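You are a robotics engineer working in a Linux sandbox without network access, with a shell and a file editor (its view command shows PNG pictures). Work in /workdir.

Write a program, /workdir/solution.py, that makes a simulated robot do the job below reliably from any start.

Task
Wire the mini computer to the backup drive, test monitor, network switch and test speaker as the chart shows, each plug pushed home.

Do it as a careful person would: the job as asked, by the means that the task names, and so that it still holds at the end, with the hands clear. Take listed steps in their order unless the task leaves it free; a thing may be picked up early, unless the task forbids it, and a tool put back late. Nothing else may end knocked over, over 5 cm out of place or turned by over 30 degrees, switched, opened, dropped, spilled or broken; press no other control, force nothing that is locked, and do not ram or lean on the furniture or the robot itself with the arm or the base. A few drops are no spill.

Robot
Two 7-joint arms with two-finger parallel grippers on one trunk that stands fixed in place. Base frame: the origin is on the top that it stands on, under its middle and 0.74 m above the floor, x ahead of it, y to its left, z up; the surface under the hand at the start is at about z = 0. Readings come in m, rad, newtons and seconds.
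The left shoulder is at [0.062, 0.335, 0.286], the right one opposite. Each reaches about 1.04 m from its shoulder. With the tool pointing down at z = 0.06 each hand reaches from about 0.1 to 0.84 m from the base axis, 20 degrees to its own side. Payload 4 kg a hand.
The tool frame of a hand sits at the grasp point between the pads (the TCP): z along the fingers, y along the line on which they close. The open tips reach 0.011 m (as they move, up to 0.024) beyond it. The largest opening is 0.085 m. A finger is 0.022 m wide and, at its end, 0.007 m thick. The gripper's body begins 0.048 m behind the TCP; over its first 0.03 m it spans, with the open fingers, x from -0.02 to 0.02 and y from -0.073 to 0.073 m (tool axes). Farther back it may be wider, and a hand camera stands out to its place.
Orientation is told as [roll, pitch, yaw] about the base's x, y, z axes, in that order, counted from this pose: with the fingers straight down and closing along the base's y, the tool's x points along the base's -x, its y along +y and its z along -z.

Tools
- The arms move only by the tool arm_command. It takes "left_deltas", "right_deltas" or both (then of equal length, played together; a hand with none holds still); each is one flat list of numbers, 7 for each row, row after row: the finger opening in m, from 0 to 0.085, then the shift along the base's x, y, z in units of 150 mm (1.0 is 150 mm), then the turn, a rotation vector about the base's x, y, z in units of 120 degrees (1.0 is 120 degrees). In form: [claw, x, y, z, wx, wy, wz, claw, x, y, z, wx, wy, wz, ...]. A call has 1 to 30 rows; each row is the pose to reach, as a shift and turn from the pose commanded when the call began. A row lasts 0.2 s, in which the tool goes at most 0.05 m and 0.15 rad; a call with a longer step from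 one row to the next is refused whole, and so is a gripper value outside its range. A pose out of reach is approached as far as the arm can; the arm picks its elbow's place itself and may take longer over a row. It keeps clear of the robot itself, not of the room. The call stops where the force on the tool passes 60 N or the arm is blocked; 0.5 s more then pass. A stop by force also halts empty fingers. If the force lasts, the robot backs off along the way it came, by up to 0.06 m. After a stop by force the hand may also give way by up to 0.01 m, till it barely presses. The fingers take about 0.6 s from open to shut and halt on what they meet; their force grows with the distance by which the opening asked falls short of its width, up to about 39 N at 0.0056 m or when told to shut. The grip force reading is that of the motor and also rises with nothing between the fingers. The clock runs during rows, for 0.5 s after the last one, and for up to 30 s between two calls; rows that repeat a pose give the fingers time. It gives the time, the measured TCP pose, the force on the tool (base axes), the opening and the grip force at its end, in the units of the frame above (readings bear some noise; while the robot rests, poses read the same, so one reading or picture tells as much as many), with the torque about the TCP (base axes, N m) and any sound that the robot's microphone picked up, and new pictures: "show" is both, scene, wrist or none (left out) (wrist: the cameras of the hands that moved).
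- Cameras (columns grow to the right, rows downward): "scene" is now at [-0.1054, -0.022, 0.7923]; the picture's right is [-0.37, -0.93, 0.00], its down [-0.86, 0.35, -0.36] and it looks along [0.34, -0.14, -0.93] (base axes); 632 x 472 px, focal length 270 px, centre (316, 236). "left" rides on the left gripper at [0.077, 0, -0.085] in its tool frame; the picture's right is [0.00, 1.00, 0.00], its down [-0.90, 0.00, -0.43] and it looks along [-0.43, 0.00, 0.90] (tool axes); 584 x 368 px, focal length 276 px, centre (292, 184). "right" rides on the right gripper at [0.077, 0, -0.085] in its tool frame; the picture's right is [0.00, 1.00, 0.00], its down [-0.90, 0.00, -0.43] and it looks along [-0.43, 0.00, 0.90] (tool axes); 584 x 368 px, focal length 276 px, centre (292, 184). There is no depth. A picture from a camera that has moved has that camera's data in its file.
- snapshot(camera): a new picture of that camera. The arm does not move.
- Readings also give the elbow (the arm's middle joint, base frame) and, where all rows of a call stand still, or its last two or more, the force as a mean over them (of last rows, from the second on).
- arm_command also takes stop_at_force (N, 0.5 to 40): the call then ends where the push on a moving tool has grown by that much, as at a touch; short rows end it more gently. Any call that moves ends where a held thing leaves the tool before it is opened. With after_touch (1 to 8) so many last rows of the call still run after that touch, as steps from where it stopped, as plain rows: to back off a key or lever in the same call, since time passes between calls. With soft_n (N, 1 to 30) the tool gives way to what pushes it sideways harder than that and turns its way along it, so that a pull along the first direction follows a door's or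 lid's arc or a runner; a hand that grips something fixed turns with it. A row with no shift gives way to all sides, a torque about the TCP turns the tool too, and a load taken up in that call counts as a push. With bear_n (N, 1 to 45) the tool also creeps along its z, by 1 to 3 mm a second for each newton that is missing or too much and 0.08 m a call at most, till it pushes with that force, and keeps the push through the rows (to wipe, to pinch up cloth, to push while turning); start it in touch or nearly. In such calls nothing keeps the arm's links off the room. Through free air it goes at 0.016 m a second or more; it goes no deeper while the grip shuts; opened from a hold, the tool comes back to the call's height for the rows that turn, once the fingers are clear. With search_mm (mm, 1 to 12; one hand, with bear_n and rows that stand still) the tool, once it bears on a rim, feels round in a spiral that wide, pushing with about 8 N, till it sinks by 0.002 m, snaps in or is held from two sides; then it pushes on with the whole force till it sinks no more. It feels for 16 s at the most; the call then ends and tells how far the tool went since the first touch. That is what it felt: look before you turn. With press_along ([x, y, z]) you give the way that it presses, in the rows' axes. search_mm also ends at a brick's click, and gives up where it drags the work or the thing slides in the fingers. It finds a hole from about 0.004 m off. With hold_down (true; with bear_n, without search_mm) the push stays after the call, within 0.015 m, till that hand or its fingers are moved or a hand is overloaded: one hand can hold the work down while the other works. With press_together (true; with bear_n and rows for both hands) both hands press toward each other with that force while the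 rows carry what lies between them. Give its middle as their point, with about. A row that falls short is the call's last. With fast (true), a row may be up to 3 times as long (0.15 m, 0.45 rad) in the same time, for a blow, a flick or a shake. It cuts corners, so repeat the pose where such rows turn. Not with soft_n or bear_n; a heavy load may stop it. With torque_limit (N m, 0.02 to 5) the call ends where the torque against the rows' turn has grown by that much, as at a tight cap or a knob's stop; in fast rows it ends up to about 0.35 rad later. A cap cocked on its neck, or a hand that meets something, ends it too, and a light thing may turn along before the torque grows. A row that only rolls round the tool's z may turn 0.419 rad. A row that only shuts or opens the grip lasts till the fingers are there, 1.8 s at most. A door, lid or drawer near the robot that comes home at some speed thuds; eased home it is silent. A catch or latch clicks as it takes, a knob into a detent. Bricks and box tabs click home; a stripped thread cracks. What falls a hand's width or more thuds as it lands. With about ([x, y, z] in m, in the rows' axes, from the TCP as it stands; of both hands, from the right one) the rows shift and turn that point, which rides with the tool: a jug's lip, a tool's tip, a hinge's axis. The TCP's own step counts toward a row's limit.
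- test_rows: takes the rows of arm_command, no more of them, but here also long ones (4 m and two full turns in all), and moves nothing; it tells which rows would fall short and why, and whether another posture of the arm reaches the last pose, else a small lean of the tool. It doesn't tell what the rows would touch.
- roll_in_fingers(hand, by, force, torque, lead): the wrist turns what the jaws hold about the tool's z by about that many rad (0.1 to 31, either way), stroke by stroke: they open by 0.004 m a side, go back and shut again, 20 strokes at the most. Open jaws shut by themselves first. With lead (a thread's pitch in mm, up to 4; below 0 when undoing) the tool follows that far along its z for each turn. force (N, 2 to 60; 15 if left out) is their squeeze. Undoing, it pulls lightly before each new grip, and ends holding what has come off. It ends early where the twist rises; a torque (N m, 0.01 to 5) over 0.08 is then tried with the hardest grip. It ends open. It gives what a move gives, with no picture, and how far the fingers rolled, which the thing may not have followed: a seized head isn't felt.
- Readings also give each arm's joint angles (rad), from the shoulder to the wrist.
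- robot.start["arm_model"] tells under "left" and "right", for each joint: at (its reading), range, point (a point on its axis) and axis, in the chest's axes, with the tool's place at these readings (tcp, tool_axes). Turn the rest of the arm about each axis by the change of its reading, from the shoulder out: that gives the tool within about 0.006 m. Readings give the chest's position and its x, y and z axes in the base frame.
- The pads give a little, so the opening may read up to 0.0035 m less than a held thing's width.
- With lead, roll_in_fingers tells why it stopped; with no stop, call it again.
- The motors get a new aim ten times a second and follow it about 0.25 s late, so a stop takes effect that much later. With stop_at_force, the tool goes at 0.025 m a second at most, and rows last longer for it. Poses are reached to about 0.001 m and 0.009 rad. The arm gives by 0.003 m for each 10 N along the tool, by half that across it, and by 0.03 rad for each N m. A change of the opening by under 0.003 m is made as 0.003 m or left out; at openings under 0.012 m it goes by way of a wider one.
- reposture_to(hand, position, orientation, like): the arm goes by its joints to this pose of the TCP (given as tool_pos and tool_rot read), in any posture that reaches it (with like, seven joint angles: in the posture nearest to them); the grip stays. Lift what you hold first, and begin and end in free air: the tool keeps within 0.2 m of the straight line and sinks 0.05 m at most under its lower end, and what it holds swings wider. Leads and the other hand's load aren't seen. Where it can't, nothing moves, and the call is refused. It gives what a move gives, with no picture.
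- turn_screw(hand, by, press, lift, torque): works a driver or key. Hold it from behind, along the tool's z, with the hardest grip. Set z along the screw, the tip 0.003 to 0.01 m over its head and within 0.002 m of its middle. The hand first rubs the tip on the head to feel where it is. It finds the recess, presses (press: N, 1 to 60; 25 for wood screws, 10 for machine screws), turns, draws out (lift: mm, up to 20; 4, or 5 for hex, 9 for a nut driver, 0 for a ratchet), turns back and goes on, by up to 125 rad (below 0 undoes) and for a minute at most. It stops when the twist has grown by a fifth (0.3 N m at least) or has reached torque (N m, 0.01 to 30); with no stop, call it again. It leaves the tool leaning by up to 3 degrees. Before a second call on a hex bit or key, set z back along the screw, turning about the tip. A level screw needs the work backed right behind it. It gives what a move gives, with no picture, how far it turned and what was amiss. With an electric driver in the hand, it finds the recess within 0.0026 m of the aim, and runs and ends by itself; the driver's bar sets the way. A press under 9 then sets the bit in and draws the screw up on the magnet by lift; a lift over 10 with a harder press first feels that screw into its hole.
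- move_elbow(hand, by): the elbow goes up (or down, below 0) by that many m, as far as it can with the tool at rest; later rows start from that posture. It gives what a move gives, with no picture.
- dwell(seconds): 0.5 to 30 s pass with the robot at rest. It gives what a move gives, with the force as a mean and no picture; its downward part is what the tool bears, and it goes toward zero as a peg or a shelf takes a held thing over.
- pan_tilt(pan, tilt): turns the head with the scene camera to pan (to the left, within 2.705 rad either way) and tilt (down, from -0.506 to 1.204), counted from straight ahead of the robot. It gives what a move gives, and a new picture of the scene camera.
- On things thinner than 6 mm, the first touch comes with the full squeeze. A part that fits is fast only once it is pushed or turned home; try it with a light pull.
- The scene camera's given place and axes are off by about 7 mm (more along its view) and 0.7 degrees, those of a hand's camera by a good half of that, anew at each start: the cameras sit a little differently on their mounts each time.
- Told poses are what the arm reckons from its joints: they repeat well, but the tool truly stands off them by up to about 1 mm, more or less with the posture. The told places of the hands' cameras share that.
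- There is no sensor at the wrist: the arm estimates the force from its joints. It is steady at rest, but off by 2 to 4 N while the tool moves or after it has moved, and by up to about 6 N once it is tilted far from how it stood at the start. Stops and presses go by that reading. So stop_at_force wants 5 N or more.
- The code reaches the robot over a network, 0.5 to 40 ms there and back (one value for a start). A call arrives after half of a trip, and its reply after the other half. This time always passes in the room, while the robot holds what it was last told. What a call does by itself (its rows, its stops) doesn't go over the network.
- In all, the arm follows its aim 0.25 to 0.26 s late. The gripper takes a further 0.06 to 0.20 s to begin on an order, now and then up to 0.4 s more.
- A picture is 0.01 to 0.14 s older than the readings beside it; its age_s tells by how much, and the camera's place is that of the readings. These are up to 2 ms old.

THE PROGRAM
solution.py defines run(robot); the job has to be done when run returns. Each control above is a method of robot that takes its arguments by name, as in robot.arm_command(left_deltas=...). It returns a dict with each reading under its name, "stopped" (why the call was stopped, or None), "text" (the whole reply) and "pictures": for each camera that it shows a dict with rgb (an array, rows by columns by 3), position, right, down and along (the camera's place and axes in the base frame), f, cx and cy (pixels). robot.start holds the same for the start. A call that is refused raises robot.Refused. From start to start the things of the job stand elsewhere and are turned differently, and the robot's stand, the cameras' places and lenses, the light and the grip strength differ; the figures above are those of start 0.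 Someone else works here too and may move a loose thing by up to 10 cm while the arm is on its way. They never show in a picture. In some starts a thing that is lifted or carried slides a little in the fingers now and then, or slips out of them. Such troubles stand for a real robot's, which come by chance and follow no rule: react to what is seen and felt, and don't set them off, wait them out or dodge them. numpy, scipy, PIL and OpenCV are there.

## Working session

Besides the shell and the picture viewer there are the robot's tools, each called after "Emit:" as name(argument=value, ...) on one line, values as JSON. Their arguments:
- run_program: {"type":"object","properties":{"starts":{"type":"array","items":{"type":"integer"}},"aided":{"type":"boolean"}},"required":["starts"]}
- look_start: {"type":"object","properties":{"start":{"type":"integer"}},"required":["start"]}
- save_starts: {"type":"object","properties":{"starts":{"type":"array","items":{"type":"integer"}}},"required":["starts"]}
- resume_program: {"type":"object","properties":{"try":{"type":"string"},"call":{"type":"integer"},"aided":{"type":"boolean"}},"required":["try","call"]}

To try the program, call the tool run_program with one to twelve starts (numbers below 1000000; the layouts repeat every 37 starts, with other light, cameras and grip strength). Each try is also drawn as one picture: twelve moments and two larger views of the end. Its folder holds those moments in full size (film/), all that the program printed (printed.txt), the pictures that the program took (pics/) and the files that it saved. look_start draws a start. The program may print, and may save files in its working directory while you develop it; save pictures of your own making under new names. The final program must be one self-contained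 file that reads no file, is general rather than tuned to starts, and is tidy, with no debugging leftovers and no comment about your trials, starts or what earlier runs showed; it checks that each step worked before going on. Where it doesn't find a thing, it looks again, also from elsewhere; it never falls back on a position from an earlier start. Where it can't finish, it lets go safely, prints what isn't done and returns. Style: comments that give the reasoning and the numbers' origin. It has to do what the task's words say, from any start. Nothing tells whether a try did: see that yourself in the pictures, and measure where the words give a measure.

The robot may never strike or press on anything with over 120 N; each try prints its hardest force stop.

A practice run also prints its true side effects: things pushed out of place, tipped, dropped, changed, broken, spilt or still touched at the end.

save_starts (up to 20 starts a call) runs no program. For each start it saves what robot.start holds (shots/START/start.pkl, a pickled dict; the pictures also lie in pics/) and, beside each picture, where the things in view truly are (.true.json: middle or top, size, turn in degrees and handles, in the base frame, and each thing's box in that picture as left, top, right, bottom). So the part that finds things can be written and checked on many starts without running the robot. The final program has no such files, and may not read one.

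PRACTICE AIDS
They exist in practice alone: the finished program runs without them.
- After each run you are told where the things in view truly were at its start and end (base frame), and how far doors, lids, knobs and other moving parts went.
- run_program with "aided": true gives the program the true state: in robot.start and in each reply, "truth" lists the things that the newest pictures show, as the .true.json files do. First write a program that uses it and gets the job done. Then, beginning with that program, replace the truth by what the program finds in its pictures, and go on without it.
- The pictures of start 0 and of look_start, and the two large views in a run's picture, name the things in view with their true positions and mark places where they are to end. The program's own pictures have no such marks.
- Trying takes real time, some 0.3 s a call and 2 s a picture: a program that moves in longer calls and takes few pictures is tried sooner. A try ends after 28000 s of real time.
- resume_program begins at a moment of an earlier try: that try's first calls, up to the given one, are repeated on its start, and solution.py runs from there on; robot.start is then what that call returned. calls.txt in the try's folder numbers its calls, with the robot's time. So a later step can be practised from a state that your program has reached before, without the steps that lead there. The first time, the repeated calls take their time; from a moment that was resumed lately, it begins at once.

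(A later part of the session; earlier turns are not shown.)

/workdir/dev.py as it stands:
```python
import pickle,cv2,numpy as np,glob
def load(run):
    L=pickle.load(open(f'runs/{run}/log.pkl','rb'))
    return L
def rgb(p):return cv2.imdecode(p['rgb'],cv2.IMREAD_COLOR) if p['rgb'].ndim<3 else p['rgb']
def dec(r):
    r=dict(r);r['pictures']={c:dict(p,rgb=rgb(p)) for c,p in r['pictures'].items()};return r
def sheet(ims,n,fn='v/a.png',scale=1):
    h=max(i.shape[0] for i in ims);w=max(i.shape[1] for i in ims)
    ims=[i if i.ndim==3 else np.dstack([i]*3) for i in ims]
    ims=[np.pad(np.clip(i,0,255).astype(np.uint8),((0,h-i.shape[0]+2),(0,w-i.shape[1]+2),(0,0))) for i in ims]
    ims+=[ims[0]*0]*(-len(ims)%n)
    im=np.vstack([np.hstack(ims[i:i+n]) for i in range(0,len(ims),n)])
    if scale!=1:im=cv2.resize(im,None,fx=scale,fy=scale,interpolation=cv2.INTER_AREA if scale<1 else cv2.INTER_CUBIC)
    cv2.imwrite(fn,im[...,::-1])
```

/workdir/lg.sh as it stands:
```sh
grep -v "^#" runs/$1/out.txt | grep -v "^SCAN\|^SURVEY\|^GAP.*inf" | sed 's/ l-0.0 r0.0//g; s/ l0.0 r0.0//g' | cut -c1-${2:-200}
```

```bash
cd /workdir && cat src/70_grip.py src/80_find.py src/82_plan.py
```

```text
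# ----------------------------------------------------------- ways to hold a plug
CARRY_HEIGHT = 0.075    # of a carried plug: the fingertips pass over plugs that are in their sockets
HOVER = 0.06            # from this far above its grip a hand sees a plug clear of its fingers
APPROACH = 0.015        # from this far before the socket, it shows between the fingers


def on_socket(frame):
    """Whether a plug's pose is at the height of the sockets rather than on the table."""
    return frame[2, 3] > SOCKET_HEIGHT / 2


class Grip(collections.namedtuple("Grip", "hand colour lean back clearance gap")):
    """The pads' middle is back from the body's front; the fingertips keep a clearance to the table
    and come down a gap away from the body."""

    @property
    def tool(self):
        """The tool's pose in the plug's frame."""
        lean = np.radians(self.lean)
        # The fingertips are 22 mm wide, with corners rounded by 4 mm.
        below_axis = LEADS[self.colour].height / 2 - self.clearance - 0.007 * abs(np.sin(lean))
        return pose(-self.back, lean=self.lean) @ DOWN @ pose(z=below_axis / np.cos(lean) - FINGERTIP)

    @property
    def opening(self):
        return LEADS[self.colour].width + 2 * self.gap

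    def crowding(self, plug, covered):
        """How many cables' worth of the covered table points (1 mm apart) lie in the fingers' way."""
        x, y, _ = place(inv(plug), covered).T
        aside = np.abs(y) - LEADS[self.colour].width / 2
        swept = (np.abs(x + self.back) < 0.013) & (aside > 0.002) & (aside < self.gap + 0.009)
        # High fingertips pass over cables that lie on the table, but not over hanging ones.
        return swept.sum() / 50 * (0.3 if self.clearance > 0.004 else 1)


def grips(hand, colour, start, target):
    """The grips worth trying on a way, each with a penalty for how far it is from the best one."""
    if on_socket(target):    # the pads stay behind the body's front, and reach as far below its axis as they can
        choices = range(-10, 31, 5), (0.020, 0.025, 0.015), (-0.003 if on_socket(start) else 0.001,)
    else:
        choices = range(-40, 41, 10), (0.015, 0.024, 0.006), (0.001, 0.0052)
    for lean, back, clearance, gap in itertools.product(*choices, (0.007, 0.0035)):
        penalty = ((lean - 7) / 22) ** 2 + 0.3 * (back != choices[1][0]) + 0.5 * (clearance > 0.001)
        yield penalty + 0.3 * (gap < 0.007), Grip(hand, colour, lean, back, clearance, gap)


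class Leg(collections.namedtuple("Leg", "grip start target detour")):
    """A plug's way from one pose to another in one grip; the detour keeps it off the devices."""

    @property
    def way(self):
        """The plug's stops: it leaves backwards, as it may touch a device, and enters a socket straight."""
        last = [self.target]
        if on_socket(self.target):
            if on_socket(self.start):
                return [self.start, self.target]
            last.insert(0, self.target @ pose(-LEADS[self.grip.colour].tip - APPROACH))
        high = [at_height(self.start @ pose(-0.012), CARRY_HEIGHT), at_height(last[0], CARRY_HEIGHT)]
        if self.detour:
            high[1:1] = [pose(-self.detour) @ frame for frame in high]
        return [self.start, *high, *last]


def tool_stops(legs):
    """The tool's stops from above the plug to the end of the last leg."""
    stops = [frame @ leg.grip.tool for leg in legs for frame in leg.way]
    return [pose(z=HOVER) @ stops[0], *stops]


# ------------------------------------------------------------ finding things
FOUND_FRONT = 0.45      # a front matches by 0.6 or more, other print by 0.3 at most
FOUND_PLUG = 0.55       # a plug in full sight matches by 0.65 or more, a bend of cable by 0.4
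TABLE, TABLE_REACH = pose(0.25, -0.08), 600     # the square (mm) of table that is mapped


class Lookout(Bench):
    """Keeps track of the devices, the loose plugs and the cables."""

    def __init__(self, robot):
        super().__init__(robot)
        self.ends = []
        self.loose = {colour: [] for colour in LEADS}
        self.cover = {colour: np.zeros((2 * TABLE_REACH + 1,) * 2, bool) for colour in LEADS}   # where leads lie

    def hide_seated(self, view):
        for end in self.seated:
            view.hide(place(self.socket(end), np.r_[body_corners(end.colour), root_corners()]))

    def without_leads(self, view):
        """The view with seated plugs and coloured cables left out, to match a front in."""
        shares = colour_maps(view)
        coloured = np.maximum.reduce([shares["red"], shares["yellow"], shares["green"]]) > 0.4
        view = copy.copy(view)
        view.free = view.free * ~ndimage.binary_dilation(coloured, iterations=2)
        self.hide_seated(view)
        return view

    def hide_devices(self, view):
        """Leaves the devices and their plugs out of a view, to find loose plugs in."""
        for name, frame in self.devices.items():
            for front, back, width, top in DEVICES[name].boxes:
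                view.hide(place(frame, box((front - 0.002, back + 0.1), (-width / 2 - 0.004, width / 2 + 0.004),
                                           (0, top + 0.003))))
        self.hide_seated(view)

    def find_devices(self, names):
        """Looks along the row until these fronts are found; later rounds look from elsewhere."""
        rounds = [(0.37, 20, 0.26, (0.22, 0.0, -0.2, -0.42)), (0.33, 10, 0.3, (-0.5, -0.3, -0.1, 0.1, 0.3)),
                  (0.42, 25, 0.3, (0.35, 0.15, -0.05, -0.25, -0.45))]
        matches = dict.fromkeys(names, 0)
        for x, lean, depth, ys in rounds:
            for y in ys:
                unsure = [name for name in names if matches[name] < 0.6]
                if not unsure:
                    return
                with contextlib.suppress(Setback):
                    view = self.without_leads(self.look_at(pose(x, y, 0.03), lean, depth))
                    for name in unsure:
                        frame, match, share = search_front(view, name, pose(x, y), 0.08, 0.2, 18)
                        if match > FOUND_FRONT and share > 0.5 and match * share > matches[name]:
                            self.devices[name], matches[name] = frame, match * share
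            if all(matches.values()):
                return
        raise Setback("not found: " + ", ".join(name for name in names if not matches[name]))

    def survey(self, name):
        """Measures a device's pose from close by; looks for it anew if it is gone from there."""
        for lean in (20, 10, 25):
            view = self.look_at(self.devices[name] @ pose(-0.01, 0, 0.03), lean, 0.22)
            frame, match, share = search_front(self.without_leads(view), name, self.devices[name], 0.015, 0.02, 9)
            if match > FOUND_FRONT and share > 0.25:
                self.devices[name] = frame
                return view
            self.find_devices([name])
        raise Setback(f"the {name}'s front cannot be made out")

    def read_chart(self):
        """Reads the chart behind the computer. The leads' kinds leave three things open:
        which USB socket, which audio socket and which port of the switch."""
        for left, depth in itertools.product((-0.045, 0.06, -0.15, 0.17, -0.26), (0.36, 0.44)):
            view = self.look_at(pose(*self.devices["computer"][:2, 3] + [0.25, left], 0.17), 35, depth)
            usb, audio, port = (read_choice(view, "USB ", "12"), read_choice(view, "", ("OUT", "MIC")),
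                                read_choice(view, "SWITCH: ", "1234"))
            if usb and audio and port:
                self.ends = [End("computer", "USB " + usb), End("drive", "USB"),
                             End("computer", "VIDEO"), End("monitor", "VIDEO"),
                             End("computer", "LAN"), End("switch", port),
                             End("computer", audio), End("speaker", "IN")]
                return
        raise Setback("the chart cannot be read")

    def gap(self, view, end):
        """How far a plug stands out of its socket, or infinity if there is none in it."""
        share = colour_maps(view)[end.colour]
        gaps = np.arange(-0.002, LEADS[end.colour].tip, 0.00025)
        matches = [plug_match(view, share, end.colour, self.socket(end) @ pose(-gap)) for gap in gaps]
        return gaps[np.argmax(matches)] if max(matches) > 0.3 else np.inf

    def on_table(self, frame):
        """Whether a place lies before the row of devices, rather than on the next table."""
        ys = [device[1, 3] for device in self.devices.values()]
        return min(ys) - 0.18 < frame[1, 3] < max(ys) + 0.2

    def missing(self, colour):
        return 2 - sum(end.colour == colour for end in self.seated)

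    def scan(self, target, lean=-15, least=FOUND_PLUG):
        """Looks down on a place and notes the loose plugs and the cables round it."""
        view = self.look_at(at_height(target, 0), lean, 0.27)
        self.hide_devices(view)
        shares = colour_maps(view)
        sight = table_map(view, view.free, TABLE, 0.004, TABLE_REACH) > 0.9
        for colour, share in shares.items():
            self.cover[colour][sight] = table_map(view, share, TABLE, 0.004, TABLE_REACH)[sight] > 0.6
            found = [frame for frame, match in find_plugs(view, share, colour, target, 170)
                     if match > least and self.on_table(frame)]
            unseen = [frame for frame in self.loose[colour]
                      if all(distance(frame, new) > 0.025 for new in found) and distance(frame, target) > 0.1]
            self.loose[colour] = (found + unseen)[:self.missing(colour)]

    def covered(self, colours):
        """The table points, 1 mm apart, on which these leads lie."""
        rows, columns = np.nonzero(np.any([self.cover[colour] for colour in colours], axis=0))
        return np.c_[columns - TABLE_REACH, rows - TABLE_REACH, 0 * rows] / 1000 + TABLE[:3, 3]

    def sweep(self, colours):
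        """Looks all over the table, from several sides, until the loose plugs of these colours are known."""
        ys = [device[1, 3] for device in self.devices.values()]
        rounds = [(0.29, -15, FOUND_PLUG), (0.33, 10, FOUND_PLUG), (0.18, -25, FOUND_PLUG), (0.28, -5, 0.42)]
        for number, (x, lean, least) in enumerate(rounds):
            for y in np.linspace(min(ys) + 0.03, max(ys) - 0.03, 4 + number % 2)[::1 if number % 2 == 0 else -1]:
                if all(len(self.loose[colour]) == self.missing(colour) for colour in colours):
                    return
                with contextlib.suppress(Setback):
                    self.scan(pose(x, y), lean, least)
        if any(len(self.loose[colour]) < self.missing(colour) for colour in colours):
            raise Setback("a plug is nowhere to be seen")

    def plug_for(self, end):
        """Of a lead's loose plugs, the left one goes to the left socket."""
        ends = sorted((other for other in self.ends if other.colour == end.colour and other not in self.seated),
                      key=lambda other: self.socket(other)[1, 3])
        return sorted(self.loose[end.colour], key=lambda frame: frame[1, 3])[ends.index(end)]

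    def locate(self, end):
        """The plug for an end, freshly seen from straight above."""
        for _ in range(3):
            self.sweep([end.colour])
            expected = self.plug_for(end)
            self.scan(pose(*(expected @ pose(-BODY / 2))[:2, 3]))
            self.sweep([end.colour])
            if distance(self.plug_for(end), expected) < 0.04:
                break
        return self.plug_for(end)


# ------------------------------------------------------------------ planning
class Planner(Lookout):
    """Chooses the next plug, and the hand, the grips and the way for it."""

    def __init__(self, robot):
        super().__init__(robot)
        self.failed = collections.defaultdict(list)     # for each end, the plans that came to nothing
        self.known = {}         # what has been worked out for the plan in the making

    def other_end(self, end):
        return next(other for other in self.ends if other.colour == end.colour and other != end)

    def next_end(self, waiting):
        """The end to plug in next. The leads are finished in their order, but one end
        of a later lead goes first if a cable would come to hang over its plug."""
        def buries(end):
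            inverse = inv(self.socket(end))
            spots = [place(inverse @ frame, [-BODY / 2, 0, 0]) for colour, frames in self.loose.items()
                     for frame in frames if colour != end.colour]
            return sum(max(0.0, 1 + x / 0.14) for x, y, _ in spots if abs(y) < 0.028)

        return min((end for end in waiting if end.colour == waiting[0].colour or self.other_end(end) in waiting),
                   key=lambda end: (end not in self.seated, buries(end)))

    def fits(self, grip, plug):
        """Whether a hand can stand at a plug's pose at all: a quick test before whole ways are tried."""
        key = grip.hand, grip.lean, grip.back, plug.tobytes()
            tool = plug @ grip.tool
            self.known[key] = (spare_reach(grip.hand.side, tool) > 0
                               and not self.collides(grip.hand, [tool], LEADS[grip.colour].width))

    def way_cost(self, legs):
        for leg in legs:
            aloft = through([frame for frame in leg.way if frame[2, 3] == CARRY_HEIGHT], 0.01)
            if aloft and self.in_solid([place(frame, [LEADS[leg.grip.colour].tip, 0, 0]) for frame in aloft], 0.005):
                return np.inf
        return self.cost(legs[0].grip.hand, tool_stops(legs), legs[0].grip.opening)

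    def best_leg(self, end, hand, start, targets, covered, onward=()):
        """The cheapest leg to one of the (penalty, target), with its cost and that of the legs that follow."""
        covered = covered[np.hypot(*(covered[:, :2] - start[:2, 3]).T) < 0.06]
        options = []
        for penalty, grip in grips(hand, end.colour, start, targets[0][1]):
            reached = [(extra, target) for extra, target in targets if self.fits(grip, target)]
            if not reached or not self.fits(grip, start):
                continue
            # What has failed counts against a grip, so that the next try differs.
            penalty += 4 * grip.crowding(start, covered) + sum(
                (legs[0].grip.back == grip.back) + 0.5 * (legs[0].grip.gap == grip.gap)
                + 0.5 * (legs[0].grip.lean == grip.lean) for legs in self.failed[end] if not on_socket(targets[0][1]))
            options += [(penalty + extra + 10 * detour, Leg(grip, start, target, detour))
                        for extra, target in reached for detour in (0, 0.04)]
        costs = {}

        def cost(leg):
            key = leg.grip.lean, leg.grip.back, id(leg.target), leg.detour    # the rest hardly changes the reach
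            if key not in costs:
                costs[key] = self.way_cost([leg, *onward])
            return costs[key]

        return cheapest(options, cost)

    def spots(self, end, plug):
        """Places to set a plug down on that do not stretch its lead, with a penalty for each."""
        colour, socket = end.colour, self.socket(end)
        anchor = self.socket(self.other_end(end))
        # A lead is about 0.1 m longer than its sockets are apart; half of that may be used.
        length = distance(anchor, socket) + 0.05 if self.other_end(end) in self.seated else np.inf
        others = self.covered(set(LEADS) - {colour})
        for x, y, yaw in itertools.product(np.arange(0.20, 0.38, 0.025), np.arange(-0.18, 0.181, 0.02),
                                           (0, -30, 30, -60, 60)):
            spot = pose(x, socket[1, 3] + y, LEADS[colour].height / 2, yaw=yaw)
            if (self.on_table(spot) and distance(spot @ pose(-BODY), anchor @ pose(-BODY)) < length
                    and not self.in_solid(place(spot, [[0.015, 0, 0], [-BODY, 0, 0]]), 0.012)
                    and all(distance(spot, other) > 0.06 for other in self.loose[colour] if other is not plug)):
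                yield (5 * (distance(spot, plug) + distance(spot, socket)) + (yaw / 60) ** 2
                       + 3 * cables_under(spot, others) + 2 * sum(
                           distance(spot, legs[0].target) < 0.03 for legs in self.failed[end])), spot

    def plan(self, end, plug):
        """The legs that take a plug to its socket.

        One leg does where the plug lies flat and an arm can push it home in the grip that
        it picks it up with. Else the plug is set down at a free spot and gripped anew,
        or just left there for the other hand.
        """
        self.known.clear()
        covered = self.covered(LEADS)
        # The audio plug is round, so the hand may lean sideways about it.
        rolls = (0, -15, 15, -30, 30, 40) if end.colour == "green" else (0,)
        sockets = [((roll / 20) ** 2, self.socket(end) @ pose(roll=roll)) for roll in rolls]
        doubt = 2 * len(self.failed[end]) + 3 * cables_under(plug, self.covered(set(LEADS) - {end.colour}))
        plans = []
        for hand, (penalty, socket) in itertools.product(self.hands, sockets):
            start = socket @ inv(self.socket(end)) @ plug if on_socket(plug) else plug
            cost, leg = self.best_leg(end, hand, start, [(penalty, socket)], covered[:0] if on_socket(plug) else covered)
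            plans.append((cost + doubt, [leg]))
        for penalty, spot in () if on_socket(plug) else sorted(self.spots(end, plug), key=lambda item: item[0]):
            if penalty + 2 > min((cost for cost, _ in plans), default=np.inf) or len(plans) > 25:
                break
            for hand, other in itertools.permutations(self.hands):
                second_cost, second = self.best_leg(end, hand, spot, sockets, covered[:0])
                if second is None:
                    continue
                cost, first = self.best_leg(end, hand, plug, [(0, spot)], covered, [second])
                if first is not None:
                    plans.append((1 + penalty + cost + second_cost / 2, [first, second]))
                    continue
                # Once let go, a plug springs back from a turn, and some way from a shift too.
                sprung = pose(y=-0.03 * MIRROR[hand.side]) @ spot
                if abs(heading(inv(plug) @ spot)) < 25 and self.best_leg(end, hand, sprung, sockets, covered[:0])[1]:
                    cost, first = self.best_leg(end, other, plug, [(0, spot)], covered)
                    if first is not None:
                        plans.append((3 + penalty + cost + second_cost, [first]))
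        cost, legs = min(plans, key=lambda plan: plan[0], default=(np.inf, None))
        if cost == np.inf:
            raise Setback("no arm can take the plug to its socket")
        return legs


def cables_under(plug, covered):
    """How many cables' worth of covered points lie so close by a plug that they may pass under it and tilt it."""
    x, y, _ = place(inv(plug), covered).T
    return np.sum((x > -BODY - 0.006) & (x < 0.01) & (np.abs(y) < 0.016)) / 60
```

```bash
cd /workdir && cat probes.py harness.py exp_stop.py t17.py off.py
```

```text
# ======================================================= dev probes (not in the final program)
def _tag(cls,name,fn):
    f=getattr(cls,name)
    def g(self,*a,**k):
        n=len(_LOG);r=f(self,*a,**k);fn(self,r,n,*a,**k);return r
    setattr(cls,name,g)
def _cal(self,r,n,hand):
    for e in _LOG[n:]:
        if e[3]['pictures']:e[3]['tag']='cal'
def _truth(colour,T):
    "true plug nearest to T, in T's frame"
    P=[pose(*t['centre'],yaw=t['yaw']+90)@pose(.015-LEADS[colour].tip/2) for t in _LOG[-1][3].get('truth',[]) if t['name']==colour+' plug' and 'yaw' in t]
    return 'true '+_ps(inv(T)@min(P,key=lambda p:distance(p,T))) if P else ''
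def _tdev(name,T):
    return ['true '+_ps(inv(T)@pose(*t['centre'][:2],yaw=t['yaw']+90)@pose(-.06)) for t in _LOG[-1][3].get('truth',[]) if name in t['name'] and 'yaw' in t]
def _s(T):return '(%.0f %.0f y%.0f)'%(*(T[:2,3]*1000),heading(T))
def _press(s,r,n,hand,held,so,tip,aim):
    out=[];F0=None
    for e in _LOG[n:]:
        h=Hand.__new__(Hand);h.side=hand.side;h._read(e[3])
        if F0 is None:F0=h.force;continue
        p=(inv(so)@h.at@held)[:3,3]*1000;F=(h.force-F0)@so[:3,:3]
        out.append('%.1f:%.0f'%(p[0],-F[0]))
    note('PRESS',np.array(aim)*1000,'SNAP' if r[1] else 'NO','peak',max(int(o.split(':')[1]) for o in out),p.round(1),F.round(0),' '.join(out))
_tag(Bench,'calibrate',_cal)
_tag(Lookout,'scan',lambda s,r,n,*a,**k:(_LOG[-1][3].update(tag='scan',devices=dict(s.devices),seated=[tuple(e) for e in s.seated]),note('SCAN',{c[0]:[_s(f) for f in v] for c,v in s.loose.items()})))
_tag(Lookout,'survey',lambda s,r,n,name:(_LOG[-1][3].update(tag='survey',device=name,frame=s.devices[name],seated=[tuple(e) for e in s.seated]),note('SURVEY',name,_ps(s.devices[name]),*_tdev(name,s.devices[name]))))
_tag(Lookout,'gap',lambda s,r,n,view,end:note('GAP',tuple(end),'%.2f'%(r*1000),_truth(end.colour,s.socket(end))))
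_tag(Planner,'plan',lambda s,r,n,end,plug:note('PLAN',tuple(end),r[0].grip.hand.side,*[(tuple(l.grip)[2:],_s(l.start),_ps(l.target),l.detour) for l in r],'cpu %.0f'%_time.process_time()))
_tag(Wiring,'grasp',lambda s,r,n,grip,*a:(_LOG[-1][3].update(tag='grip',held=r,colour=grip.colour),note('HELD',_ps(grip.tool@r),_truth(grip.colour,grip.hand.at@r))))
def _carry(s,r,n,leg,held):
    for e in _LOG[n:]:
        if e[3]['pictures']:e[3].update(tag='carried',held=held,colour=leg.grip.colour)
    if on_socket(leg.target):note('CARRIED',_truth(leg.grip.colour,leg.grip.hand.at@held))
_tag(Wiring,'carry',_carry)
_tag(Wiring,'press',_press)
_fh=held_shift
def held_shift(*a):
    r=_fh(*a);note('SHIFT %.1f'%(r*1000));return r
_tag(Lookout,'read_chart',lambda s,r,n:(_LOG[-1][3].update(tag='chart'),note('CHART',[e.label for e in s.ends])))
_tag(Lookout,'find_devices',lambda s,r,n,names:note('DEV',{n:_s(f) for n,f in s.devices.items()}))
_print=print
def print(*a,**k):
    if k or not str(a[0]).startswith('Setback'):_print(*a,**k)
    else:note('SETBACK',*a[1:])

# ======================================================= dev harness (not in the final program)
import pickle as _pickle, time as _time, traceback as _tb
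_OUT=open('out.txt','w');_LOG=[]
np.set_printoptions(precision=4,suppress=True,linewidth=220)
def note(*a):print(*a,file=_OUT,flush=True)
def _ps(T):
    e=Rotation.from_matrix(T[:3,:3]).as_euler('ZXY',degrees=True)
    return '(%.1f %.1f %.1f | y%.1f l%.1f r%.1f)'%(*(T[:3,3]*1000),e[0],-e[2],e[1])
class _Rec:
    def __init__(s,robot):
        s._r=robot;s.start=robot.start;s.Refused=robot.Refused;s.n=0;s._keep('start',{},robot.start)
    def _keep(s,name,kw,rep):
        r={k:v for k,v in rep.items() if k!='pictures'}
        r['pictures']={c:dict(p,rgb=cv2.imencode('.png',np.ascontiguousarray(p['rgb']))[1]) for c,p in (rep.get('pictures') or {}).items()}
        _LOG.append((s.n,name,kw,r))
    def __getattr__(s,name):
        f=getattr(s._r,name)
        def g(**kw):
            s.n+=1
            try:rep=f(**kw)
            except s.Refused as e:
                note('#%d'%s.n,name,'REFUSED',e);raise
            s._keep(name,kw,rep)
            side=kw.get('hand') or ('left' if 'left_deltas' in kw else 'right')
            known=('stops so far','time_s','left_','right_','chest','head','truth','left joints','right joints')
            extra=[l[:260] for l in rep['text'].split('\n') if l and not l.startswith(known)]
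            if side+'_tool_pos' in rep:
                T=np.eye(4);T[:3,:3]=Rotation.from_euler('xyz',rep[side+'_tool_rot']).as_matrix();T[:3,3]=rep[side+'_tool_pos']
                note('#%d'%s.n,name[:3],side[0],'t%.0f'%rep['time_s'],_ps(T),'F',np.round(rep[side+'_ft_force'],1),'o%.1f'%(rep[side+'_opening']*1000),'q',np.round(rep[side+'_joint angles'],1),'ey%.2f'%rep[side+'_elbow'][1],'PIC' if rep.get('pictures') else '',*extra)
            else:note('#%d'%s.n,name,*extra)
            return rep
        return g
_run=run
def run(robot):
    global REC
    REC=_Rec(robot);t=_time.process_time()
    try:_run(REC)
    except Exception:
        note(_tb.format_exc());print(_tb.format_exc()[-400:])
    finally:
        note('cpu %.0f'%(_time.process_time()-t))
        _pickle.dump(_LOG,open('log.pkl','wb'))
# dev: the first press at each end is cut short at the catch, to try the regrip in the socket
_press0=Wiring.press;_cut=set()
def _short(self,hand,held,socket,tip,aim):
    key=round(socket[1,3],2)
    if any(abs(key-k)<.015 for k in _cut):return _press0(self,hand,held,socket,tip,aim)
    mv=hand.move
    def m(*a,**k):
        r=mv(*a,**k)
        if (inv(socket)@hand.at@held)[0,3]>-.0052:_cut.add(key);return False
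        return r
    hand.move=m
    try:return _press0(self,hand,held,socket,tip,aim)
    finally:del hand.move
Wiring.press=_short
from off import *
import sys
run=sys.argv[1];want=list(map(int,sys.argv[2:]))
ims=[]
for n,name,kw,r in load(run):
    if r['pictures'] and n in want:
        im=rgb(list(r['pictures'].values())[0])[::-1,::-1].copy();cv2.putText(im,'#%d'%n,(5,20),0,.7,(0,255,255),2);ims.append(im)
sheet(ims,2 if len(ims)<5 else 3,scale=1.3 if len(ims)<5 else 1)
import glob,os
for f in sorted(glob.glob('/workdir/src/[1-8]*.py')):exec(compile(open(f).read(),f,'exec'))
from dev import *
np.set_printoptions(precision=3,suppress=True,linewidth=200)
class FH(Hand):
    def __init__(s,rep,side=None,mount=None):
        rep=dec(rep);s.side=side or list(rep['pictures'])[0];s._read(rep);s.mount=mount
def ps(T):
    e=Rotation.from_matrix(T[:3,:3]).as_euler('ZXY',degrees=True)
    return '(%.1f %.1f %.1f | y%.1f l%.1f r%.1f)'%(*(T[:3,3]*1000),e[0],-e[2],e[1])
def views(run):
    "list of (n,tag,View,reply) with calibrated mounts"
    L=[(n,r,FH(r)) for n,name,kw,r in load(run)[1:] if r['pictures']];M={}
    for side in('left','right'):
        V=[View(h) for n,r,h in L if h.side==side and (r.get('tag') in('cal','plugs','chart') if run<'008' else r.get('tag')=='cal')]
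        M[side]=fit_mount(V) if V else None
        if V and M[side] is None:print('no mount',run,side)
    for n,r,h in L:h.mount=M[h.side]
    return [(n,r.get('tag'),View(h),r) for n,r,h in L]
def old(run):
    L=pickle.load(open(f'runs/{run}/log.pkl','rb'))
    M=pickle.load(open('m0.pkl','rb'))
    return [(i,t,View(FH(r,s,M[s])),r) for i,(s,t,r) in enumerate(L)]
def tdev(rep,name):
    for t in rep['truth']:
        if name in t['name'] and 'yaw' in t and 'plug' not in t['name']:return pose(*t['centre'][:2],yaw=t['yaw']+90)@pose(-.06)
def tplugs(rep,col):
    return [pose(*t['centre'][:2],t['centre'][2],yaw=t['yaw']+90)@pose(.015-LEADS[col].tip/2) for t in rep['truth'] if t['name']==col+' plug']
SURV=['007_start%d'%k for k in (1,4,9,11,14,15,17,19)]
```

```bash
cd /workdir && sh lg.sh 015_start14 230 | head -120
```

```text
DEV {'drive': '(398 181 y0)', 'monitor': '(398 333 y1)', 'computer': '(395 -4 y-2)', 'switch': '(376 -219 y-2)', 'speaker': '(396 -356 y2)'}
CHART ['USB 2', 'USB', 'VIDEO', 'VIDEO', 'LAN', '3', 'OUT', 'IN']
PLAN ('computer', 'USB 2') left ((5, 0.02, 0.001, 0.007), '(356 -24 y32)', '(398.6 56.2 36.0 | y0.1)', 0) cpu 25
HELD (-0.1 0.0 -0.5 | y-0.0 l0.1 r0.0) true (0.5 -0.8 0.5 | y-0.5 l0.0 r-0.1)
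CARRIED true (0.2 -0.7 -0.8 | y0.0 l-0.2 r0.1)
SHIFT -1.2
PRESS [0.  0.7] NO peak 20 [-7.5 -0.  -0.2] [-20.  -0.   1.] -10.0:3 -10.1:6 -10.0:10 -10.1:13 -7.7:10 -7.7:13 -7.6:16 -7.5:20
PRESS [1.8 0.7] NO peak 20 [-10.3   2.6  -0.1] [-20.  -1.   1.] -10.0:3 -10.0:5 -10.3:8 -10.2:13 -10.3:16 -10.2:17 -10.3:20
PRESS [-1.8  0.7] NO peak 19 [-10.1  -2.2  -0. ] [-19.   0.   2.] -10.0:1 -10.1:5 -10.0:6 -10.1:11 -10.0:13 -10.0:16 -10.1:19
PRESS [0.  3.5] NO peak 22 [-10.1  -0.3   2.8] [-22.  -1.   2.] -9.9:3 -9.9:7 -9.9:10 -10.0:12 -10.1:15 -10.1:18 -10.1:22
PRESS [ 0. -2.] NO peak 18 [-7.4 -0.2 -1.3] [-18.  -2.   2.] -9.7:2 -9.1:5 -8.4:7 -7.5:10 -7.5:13 -7.4:15 -7.4:18
SETBACK the plug did not find its way in
PLAN ('drive', 'USB') left ((5, 0.02, 0.001, 0.007), '(257 87 y59)', '(398.4 182.1 36.0 | y-0.0)', 0) cpu 28
HELD (0.0 0.0 -0.3 | y-0.0) true (-0.1 0.1 0.5 | y-0.2)
CARRIED true (1.1 -0.2 0.3 | y0.1 l0.1 r0.1)
SHIFT 0.5
PRESS [0.  0.7] NO peak 6 [-4.8  0.1 -0.2] [-6. -0.  1.] -9.2:1 -7.3:1 -6.6:2 -5.6:5 -4.8:6
GAP ('drive', 'USB') 5.75 true (-5.2 -0.9 0.0 | y1.0)
PLAN ('drive', 'USB') left ((5, 0.02, -0.003, 0.007), '(393 182 y-0)', '(398.7 182.0 36.0 | y-0.0)', 0) cpu 29
HELD (-0.7 0.0 -0.5 | y-0.0 l-0.2 r0.0) true (0.5 -0.3 0.0 | y-1.0 l0.0 r-0.1)
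PRESS [0 0] SNAP peak 16 [-0.   0.  -0.1] [-16.  -0.   3.] -5.7:4 -5.7:8 -5.3:10 -5.0:12 -3.9:12 -1.8:12 -0.0:16
PLAN ('computer', 'VIDEO') left ((5, 0.02, 0.001, 0.007), '(346 76 y23)', '(398.6 16.3 36.0 | y0.1)', 0) cpu 31
HELD (0.1 0.0 -0.3 | y-0.0 l0.1 r0.0) true (-2.7 0.0 3.0 | y0.6 l0.0 r-0.0)
CARRIED true (-2.6 -0.4 2.9 | y-0.1 l-0.1 r-0.1)
SHIFT 2.3
PRESS [0.  0.7] NO peak 1 [-4.8 -0.1  0.5] [-1.  1. -0.] -9.0:1 -6.9:1 -4.8:1
PLAN ('computer', 'VIDEO') left ((5, 0.02, 0.001, 0.007), '(387 14 y-0)', '(399.0 16.2 36.0 | y0.1)', 0) cpu 37
HELD (-0.3 0.0 -0.0 | y-0.0 l-0.1 r0.0) true (0.8 -0.7 2.0 | y0.4 l0.0 r0.1)
CARRIED true (1.5 -0.0 2.3 | y-0.1)
SHIFT 6.5
PRESS [0.  0.7] SNAP peak 33 [ 7.6  0.5 -3. ] [-33.   1.  -2.] -9.0:-0 -7.0:1 -4.7:-0 -3.5:-0 -1.5:2 -0.4:3 0.0:6 0.1:8 0.1:11 0.1:14 0.2:18 0.2:20 0.1:23 0.2:25 0.2:28 2.0:27 4.7:24 5.5:27 5.5:31 6.1:32 7.6:33
PLAN ('computer', 'LAN') left ((5, 0.02, 0.001, 0.007), '(303 -81 y-16)', '(398.7 -93.6 36.0 | y0.1)', 0) cpu 40
HELD (-0.0 0.0 -0.0 | y-0.0 l0.2 r0.0) true (0.5 -0.4 0.5 | y0.4 l0.0 r-0.0)
CARRIED true (0.8 -0.2 0.1 | y0.1 l0.1 r-0.2)
SHIFT 0.0
PRESS [0.  0.7] NO peak 10 [-4.1  0.2 -0.2] [-10.  -1.  -2.] -13.1:0 -11.0:-1 -10.6:3 -9.4:4 -7.9:5 -6.1:7 -6.1:10 -5.3:10 -4.1:10
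GAP ('computer', 'LAN') 3.25 true (-4.9 -0.5 0.0 | y-0.3)
PLAN ('computer', 'LAN') left ((5, 0.02, -0.003, 0.007), '(396 -94 y0)', '(399.4 -93.5 36.0 | y0.3)', 0) cpu 41
HELD (-0.1 0.0 0.1 | y-0.0 l0.1 r0.0) true (-1.7 -0.6 0.0 | y-0.5 l0.0 r-0.1)
PRESS [0 0] SNAP peak 19 [ 0.9 -0.  -0.2] [-19.   0.   2.] -3.3:3 -3.3:6 -3.2:9 -3.2:10 -3.2:13 -3.2:16 -3.0:18 -0.2:17 0.9:19
PLAN ('computer', 'OUT') left ((10, 0.015, 0.001, 0.007), '(297 61 y40)', '(350.0 76.7 5.5 | y-0.0)', 0) ((5, 0.02, 0.001, 0.007), '(350 77 y0)', '(398.7 -23.3 36.0 | y0.2)', 0) cpu 45
HELD (-0.1 0.0 0.0 | y-0.0 l-0.1 r0.0) true (2.8 -0.7 0.5 | y-0.5 l-0.0 r-0.0)
SHIFT 3.3
HELD (0.4 0.0 0.2 | y-0.0 l-0.1 r0.0) true (-0.2 -0.3 0.5 | y0.0 l-0.0 r0.1)
CARRIED true (-1.0 -0.3 0.2 | y0.0 l-0.0 r0.1)
SHIFT -0.2
PRESS [0.  0.7] NO peak 10 [-5.  -0.2  0.1] [-10.   1.   2.] -13.8:-0 -11.5:0 -10.1:1 -9.2:4 -8.1:5 -5.6:5 -5.4:8 -5.0:10
GAP ('computer', 'OUT') 5.50 true (-5.7 -0.8 0.0 | y-0.2)
PLAN ('computer', 'OUT') left ((5, 0.02, -0.003, 0.007), '(393 -23 y0)', '(398.7 -23.2 36.0 | y0.2)', 0) cpu 47
HELD (0.3 0.0 -0.7 | y-0.0 l-0.2 r0.0) true (-0.2 -0.5 0.0 | y-0.2 l-0.0 r-0.0)
PRESS [0 0] SNAP peak 16 [ 0.8 -0.2  0.1] [-16.  -0.   1.] -5.5:3 -5.3:7 -4.9:8 -4.2:11 -3.7:12 -3.5:14 0.8:11 0.8:16
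PLAN ('computer', 'USB 2') right ((10, 0.024, 0.0052, 0.0035), '(341 7 y-59)', '(350.0 56.5 5.5 | y-0.0)', 0) ((5, 0.02, 0.001, 0.007), '(350 56 y0)', '(398.2 56.5 36.0 | y0.3)', 0) cpu 56
HELD (-0.1 0.0 -0.7 | y-0.0 l-0.2 r0.0) true (-0.7 0.4 0.5 | y0.9 l0.0 r0.2)
SETBACK the right arm was stopped on its way
PLAN ('computer', 'USB 2') right ((0, 0.015, 0.001, 0.007), '(353 44 y-27)', '(325.0 35.7 5.5 | y-0.0)', 0) ((5, 0.02, 0.001, 0.007), '(325 36 y0)', '(398.7 55.7 36.0 | y0.4)', 0) cpu 58
SETBACK the fingers did not shut on the plug alone
PLAN ('monitor', 'VIDEO') right ((15, 0.02, 0.001, 0.007), '(331 346 y23)', '(398.8 333.9 36.0 | y0.3)', 0) cpu 60
HELD (0.4 0.0 -0.8 | y-0.0 l0.2 r0.0) true (-0.3 0.9 -0.0 | y0.2 l0.0 r-0.0)
CARRIED true (-0.5 0.1 0.1 | y-0.2 l0.1 r-0.2)
SHIFT -0.5
PRESS [0.  0.7] NO peak 16 [-4.4  0.3 -0.1] [-16.  -2.   2.] -8.6:0 -7.6:1 -7.1:4 -6.5:6 -6.5:9 -6.0:10 -6.0:12 -5.7:13 -5.6:15 -4.4:16
GAP ('monitor', 'VIDEO') 3.50 true (-5.9 0.9 0.0 | y-0.2)
PLAN ('monitor', 'VIDEO') left ((5, 0.02, -0.003, 0.007), '(396 334 y0)', '(399.4 334.1 36.0 | y0.2)', 0) cpu 62
HELD (0.2 0.0 0.0 | y-0.0) true (-2.4 0.8 -0.0 | y0.8 l0.0 r-0.0)
PRESS [0 0] SNAP peak 19 [ 1.4  0.6 -0. ] [-19.   1.   0.] -3.5:4 -3.5:8 -3.5:10 -3.5:12 -3.4:16 -2.6:18 0.3:15 1.4:19
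PLAN ('switch', '3') left ((10, 0.015, 0.001, 0.007), '(279 -247 y-44)', '(350.0 -238.1 6.5 | y-0.0)', 0) ((5, 0.02, 0.001, 0.007), '(350 -238 y0)', '(398.7 -238.1 36.0 | y-0.0)', 0) cpu 64
HELD (0.6 0.0 -0.3 | y-0.0 l0.1 r0.0) true (0.4 0.1 0.5 | y-0.4)
SHIFT -0.7
HELD (-0.7 0.0 -0.8 | y-0.0) true (1.3 -0.5 0.5 | y-0.0 l0.0 r-0.1)
CARRIED true (0.8 -0.5 -0.0 | y-0.0 l0.0 r-0.1)
SHIFT 0.8
PRESS [0.  0.7] NO peak 4 [-5.1 -0.5 -0.2] [-4. -1.  0.] -12.4:1 -10.6:-0 -10.2:1 -9.0:3 -7.6:3 -5.6:4 -5.1:4
GAP ('switch', '3') 4.25 true (-5.6 -1.3 0.0 | y-0.9)
PLAN ('switch', '3') left ((5, 0.02, -0.003, 0.007), '(395 -238 y-0)', '(399.1 -237.9 36.0 | y-0.1)', 0) cpu 65
HELD (0.3 0.0 -0.2 | y-0.0 l-0.1 r0.0) true (-1.4 -0.7 -0.0 | y-0.1 l0.0 r0.2)
PRESS [0 0] SNAP peak 15 [ 1.8 -0.4 -0.1] [-15.   2.   1.] -4.2:3 -4.2:5 -4.2:7 -3.6:9 -2.8:9 -2.7:13 -1.5:12 0.4:12 1.8:15
PLAN ('speaker', 'IN') left ((10, 0.015, 0.001, 0.007), '(316 -338 y-8)', '(325.0 -335.4 5.5 | y-0.0)', 0) ((20, 0.02, 0.001, 0.007), '(325 -335 y0)', '(399.0 -355.4 36.0 | y0.9)', 0) cpu 67
HELD (0.3 0.0 -0.0 | y-0.0 l0.1 r0.0) true (0.1 -0.3 0.5 | y0.5 l0.0 r0.1)
SHIFT -1.2
HELD (0.2 0.0 -0.3 | y-0.0 l-0.2 r0.0) true (1.3 -0.1 0.5 | y-0.8 l0.0 r-0.2)
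CARRIED true (1.9 -0.5 0.7 | y0.1 l0.1 r-0.2)
SHIFT 0.8
PRESS [0.  0.7] NO peak 10 [-4.6 -0.2 -0. ] [-10.   2.   1.] -14.0:0 -11.5:1 -11.0:2 -9.6:4 -9.1:5 -6.9:5 -6.1:5 -5.7:9 -5.2:10 -4.6:10
GAP ('speaker', 'IN') 3.00 true (-4.6 -0.4 -0.0 | y-1.0)
PLAN ('speaker', 'IN') left ((20, 0.02, -0.003, 0.007), '(396 -356 y1)', '(398.6 -355.5 36.0 | y1.0 l-0.0 r-15.0)', 0) cpu 68
HELD (-0.1 0.0 0.1 | y-0.0 l-0.1 r0.0) true (-2.7 -1.0 -0.3 | y0.1 l-0.0 r15.0)
PRESS [0 0] SNAP peak 17 [2.7 0.3 0.2] [-17.   3.   3.] -3.0:3 -3.0:5 -3.0:7 -3.0:9 -3.0:11 -2.7:12 -2.3:13 -2.2:15 -1.4:17 2.6:14 2.7:17
GAP ('computer', 'VIDEO') -0.25 true (-0.1 -0.7 0.0 | y-0.2)
GAP ('computer', 'LAN') -0.50 true (-0.6 -0.7 0.0 | y-0.2)
GAP ('computer', 'OUT') -0.25 true (0.2 -0.7 0.0 | y-0.2)
GAP ('drive', 'USB') 0.00 true (-0.3 0.0 0.0 | y-0.0)
GAP ('monitor', 'VIDEO') -1.75 true (-0.7 0.9 0.0 | y-0.3)
GAP ('switch', '3') -1.50 true (0.5 -0.7 0.0 | y-0.0)
GAP ('speaker', 'IN') -2.00 true (0.5 -0.7 0.0 | y0.2)
PLAN ('computer', 'USB 2') left ((20, 0.006, 0.001, 0.0035), '(353 42 y-27)', '(350.0 96.7 5.5 | y-0.0)', 0) ((5, 0.02, 0.001, 0.007), '(350 97 y0)', '(398.7 56.7 36.0 | y0.1)', 0) cpu 78
SETBACK the fingers did not shut on the plug alone
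PLAN ('computer', 'USB 2') left ((10, 0.015, 0.001, 0.007), '(352 40 y-28)', '(325.0 76.7 5.5 | y-0.0)', 0) ((5, 0.02, 0.001, 0.007), '(325 77 y0)', '(398.3 56.7 36.0 | y0.2)', 0) cpu 87
HELD (-0.9 0.0 -0.1 | y-0.0 l-0.1 r0.0) true (-2.2 -0.3 0.5 | y-0.2 l0.0 r-0.2)
SHIFT -0.7
HELD (-0.3 0.0 0.4 | y-0.0) true (-2.7 -0.2 1.5 | y0.2 l0.0 r0.1)
CARRIED true (-2.8 -0.4 1.3 | y-0.3 l0.1 r0.1)
SHIFT -1.0
PRESS [0.  0.7] NO peak 5 [-4.8 -0.4  0.3] [-5.  0.  1.] -8.7:0 -6.6:-0 -6.0:2 -4.8:5
GAP ('computer', 'USB 2') 8.75 true (-6.9 -0.2 -3.0 | y-2.2)
PLAN ('computer', 'USB 2') left ((5, 0.02, -0.003, 0.007), '(390 57 y0)', '(398.4 56.9 36.0 | y0.2)', 0) cpu 89
HELD (-0.2 0.0 0.6 | y-0.0 l-0.1 r0.0) true (0.9 0.2 -3.0 | y0.7 l-0.0 r-0.1)
PRESS [0 0] NO peak 47 [ 8.4 -0.   1. ] [ 0.  1. -1.] -8.6:3 -7.6:5 -7.1:8 -7.1:10 -7.1:14 -7.1:16 -7.0:20 -6.9:23 -6.9:26 -6.9:27 -6.8:30 -6.9:34 -6.7:38 -6.7:39 -6.6:43 0.5:33 0.8:35 1.6:38 1.8:40 1.9:44 2.7:44 3.0:44 3.3:45 4.2
GAP ('computer', 'VIDEO') 0.00 true (-0.1 -0.9 0.0 | y-1.3)
GAP ('computer', 'LAN') -0.25 true (-0.7 -0.7 0.0 | y-0.3)
GAP ('computer', 'OUT') -0.25 true (0.2 -0.8 0.0 | y-0.3)
GAP ('drive', 'USB') 0.00 true (-0.6 0.3 0.0 | y0.1)
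GAP ('monitor', 'VIDEO') -1.00 true (-0.4 0.6 0.0 | y-0.2)
GAP ('switch', '3') -1.50 true (0.8 -0.8 0.0 | y0.1)
GAP ('speaker', 'IN') -2.00 true (0.2 -0.7 0.0 | y0.4)
GAP ('computer', 'USB 2') 3.00 true (-0.9 -0.6 -1.0 | y-0.3)
PLAN ('computer', 'USB 2') left ((5, 0.02, -0.003, 0.007), '(395 57 y0)', '(398.4 56.6 36.0 | y0.3)', 0) cpu 93
HELD (-0.2 0.0 -0.2 | y-0.0 l0.2 r0.0) true (2.1 -0.9 -1.0 | y-0.4 l-0.0 r0.1)
PRESS [0 0] SNAP peak 12 [-2.9  0.2  0.1] [-12.   0.   4.] -3.0:4 -3.0:7 -2.9:12
GAP ('computer', 'VIDEO') 0.25 true (-0.4 -0.8 0.0 | y-1.2)
GAP ('computer', 'USB 2') 3.25 true (-1.3 -0.6 -1.0 | y-0.2)
```

```bash
cd /workdir && grep -n "^#38[4-9]\|^#39[0-1]\|^#61[8-9]\|^#62[0-5]" runs/015_start14/out.txt | cut -c1-330
```

```text
475:#384 arm r t732 (340.5 50.6 159.8 | y-27.3 l-0.1 r-0.1) F [ 1.  -0.6 -0.3] o30.8 q [ 0.9  0.5 -0.   1.6  0.   1.   1.7] ey-0.16 
476:#385 arm r t736 (339.9 50.8 85.5 | y-27.3 l-0.1 r-0.1) F [1.5 0.7 1.4] o30.8 q [ 0.9  0.7 -0.   1.7  0.   0.8  1.7] ey-0.13 PIC
477:#386 arm r t738 (340.6 49.2 55.4 | y-26.3 l-0.1 r0.0) F [ 0.6 -0.2  1.2] o30.8 q [ 0.9  0.7 -0.1  1.7  0.1  0.7  1.7] ey-0.12 
478:#387 arm r t740 (340.1 49.8 25.1 | y-26.3 l-0.1 r0.0) F [ 1.4 -0.9  0.7] o30.8 q [ 0.9  0.8 -0.1  1.8  0.1  0.6  1.7] ey-0.11 
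479:#388 arm r t742 (340.1 49.8 25.1 | y-26.3 l-0.1 r0.0) F [ 1.5 -1.1  0.8] o19.6 q [ 0.9  0.8 -0.1  1.8  0.1  0.6  1.7] ey-0.11 
480:#389 arm r t743 (340.1 49.8 25.1 | y-26.3 l-0.1 r0.0) F [ 1.6 -0.9  1. ] o28.0 q [ 0.9  0.8 -0.1  1.8  0.1  0.6  1.7] ey-0.11 
482:#390 arm r t746 (334.5 -10.4 270.0 | y-26.3 l-0.1 r0.1) F [-1.7  0.6 -1.1] o28.0 q [ 0.8  0.3 -0.1  1.6  0.   1.2  1.8] ey-0.24 
483:#391 rep r t748 (328.2 188.3 270.3 | y0.2 l19.9 r-0.1) F [ 1.5  0.5 -0.1] o28.0 q [1.3 0.6 0.  1.2 0.3 1.2 1.8] ey-0.11 
772:#618 arm l t1260 (340.2 48.1 159.5 | y-27.2 l20.0 r0.3) F [-1.   0.  -1.9] o24.4 q [0.9 0.2 0.  2.2 0.4 0.4 2.4] ey0.25 
773:#619 arm l t1264 (341.1 47.8 85.6 | y-27.2 l20.1 r0.3) F [-1.   0.2 -1.1] o24.4 q [1.1 0.4 0.2 2.3 0.5 0.1 2.2] ey0.17 PIC
774:#620 arm l t1266 (342.2 47.2 55.5 | y-28.1 l20.0 r0.3) F [ 0.8 -0.4 -1.5] o24.4 q [ 1.1  0.5  0.3  2.3  0.6 -0.   2.2] ey0.14 
775:#621 arm l t1268 (342.2 47.3 25.9 | y-28.1 l20.1 r0.2) F [ 0.2  0.5 -0.3] o24.4 q [ 1.2  0.6  0.4  2.4  0.5 -0.2  2.2] ey0.10 
776:#622 arm l t1269 (342.1 47.2 26.2 | y-28.1 l20.1 r0.2) F [ 0.4 -0.5 -1.3] o19.6 q [ 1.2  0.6  0.4  2.4  0.5 -0.2  2.2] ey0.10 
777:#623 arm l t1271 (342.1 47.5 25.7 | y-28.1 l20.1 r0.2) F [0.9 0.4 0.3] o28.0 q [ 1.2  0.6  0.4  2.4  0.5 -0.2  2.2] ey0.10 
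779:#624 arm l t1273 (335.1 77.9 269.8 | y-28.2 l20.1 r0.1) F [ 1.2  1.4 -2.7] o28.0 q [ 0.7 -0.  -0.1  2.1  0.2  0.8  2.7] ey0.34 
780:#625 rep l t1276 (330.2 41.0 269.6 | y-0.0 l19.7 r-0.1) F [-0.1  0.7 -2.3] o28.0 q [ 1.   0.1 -0.1  1.9  0.4  1.   1.9] ey0.29 
```

```bash
cd /workdir && python3 t17.py 015_start14 385 619 720 736
```

```text
(no output)
```

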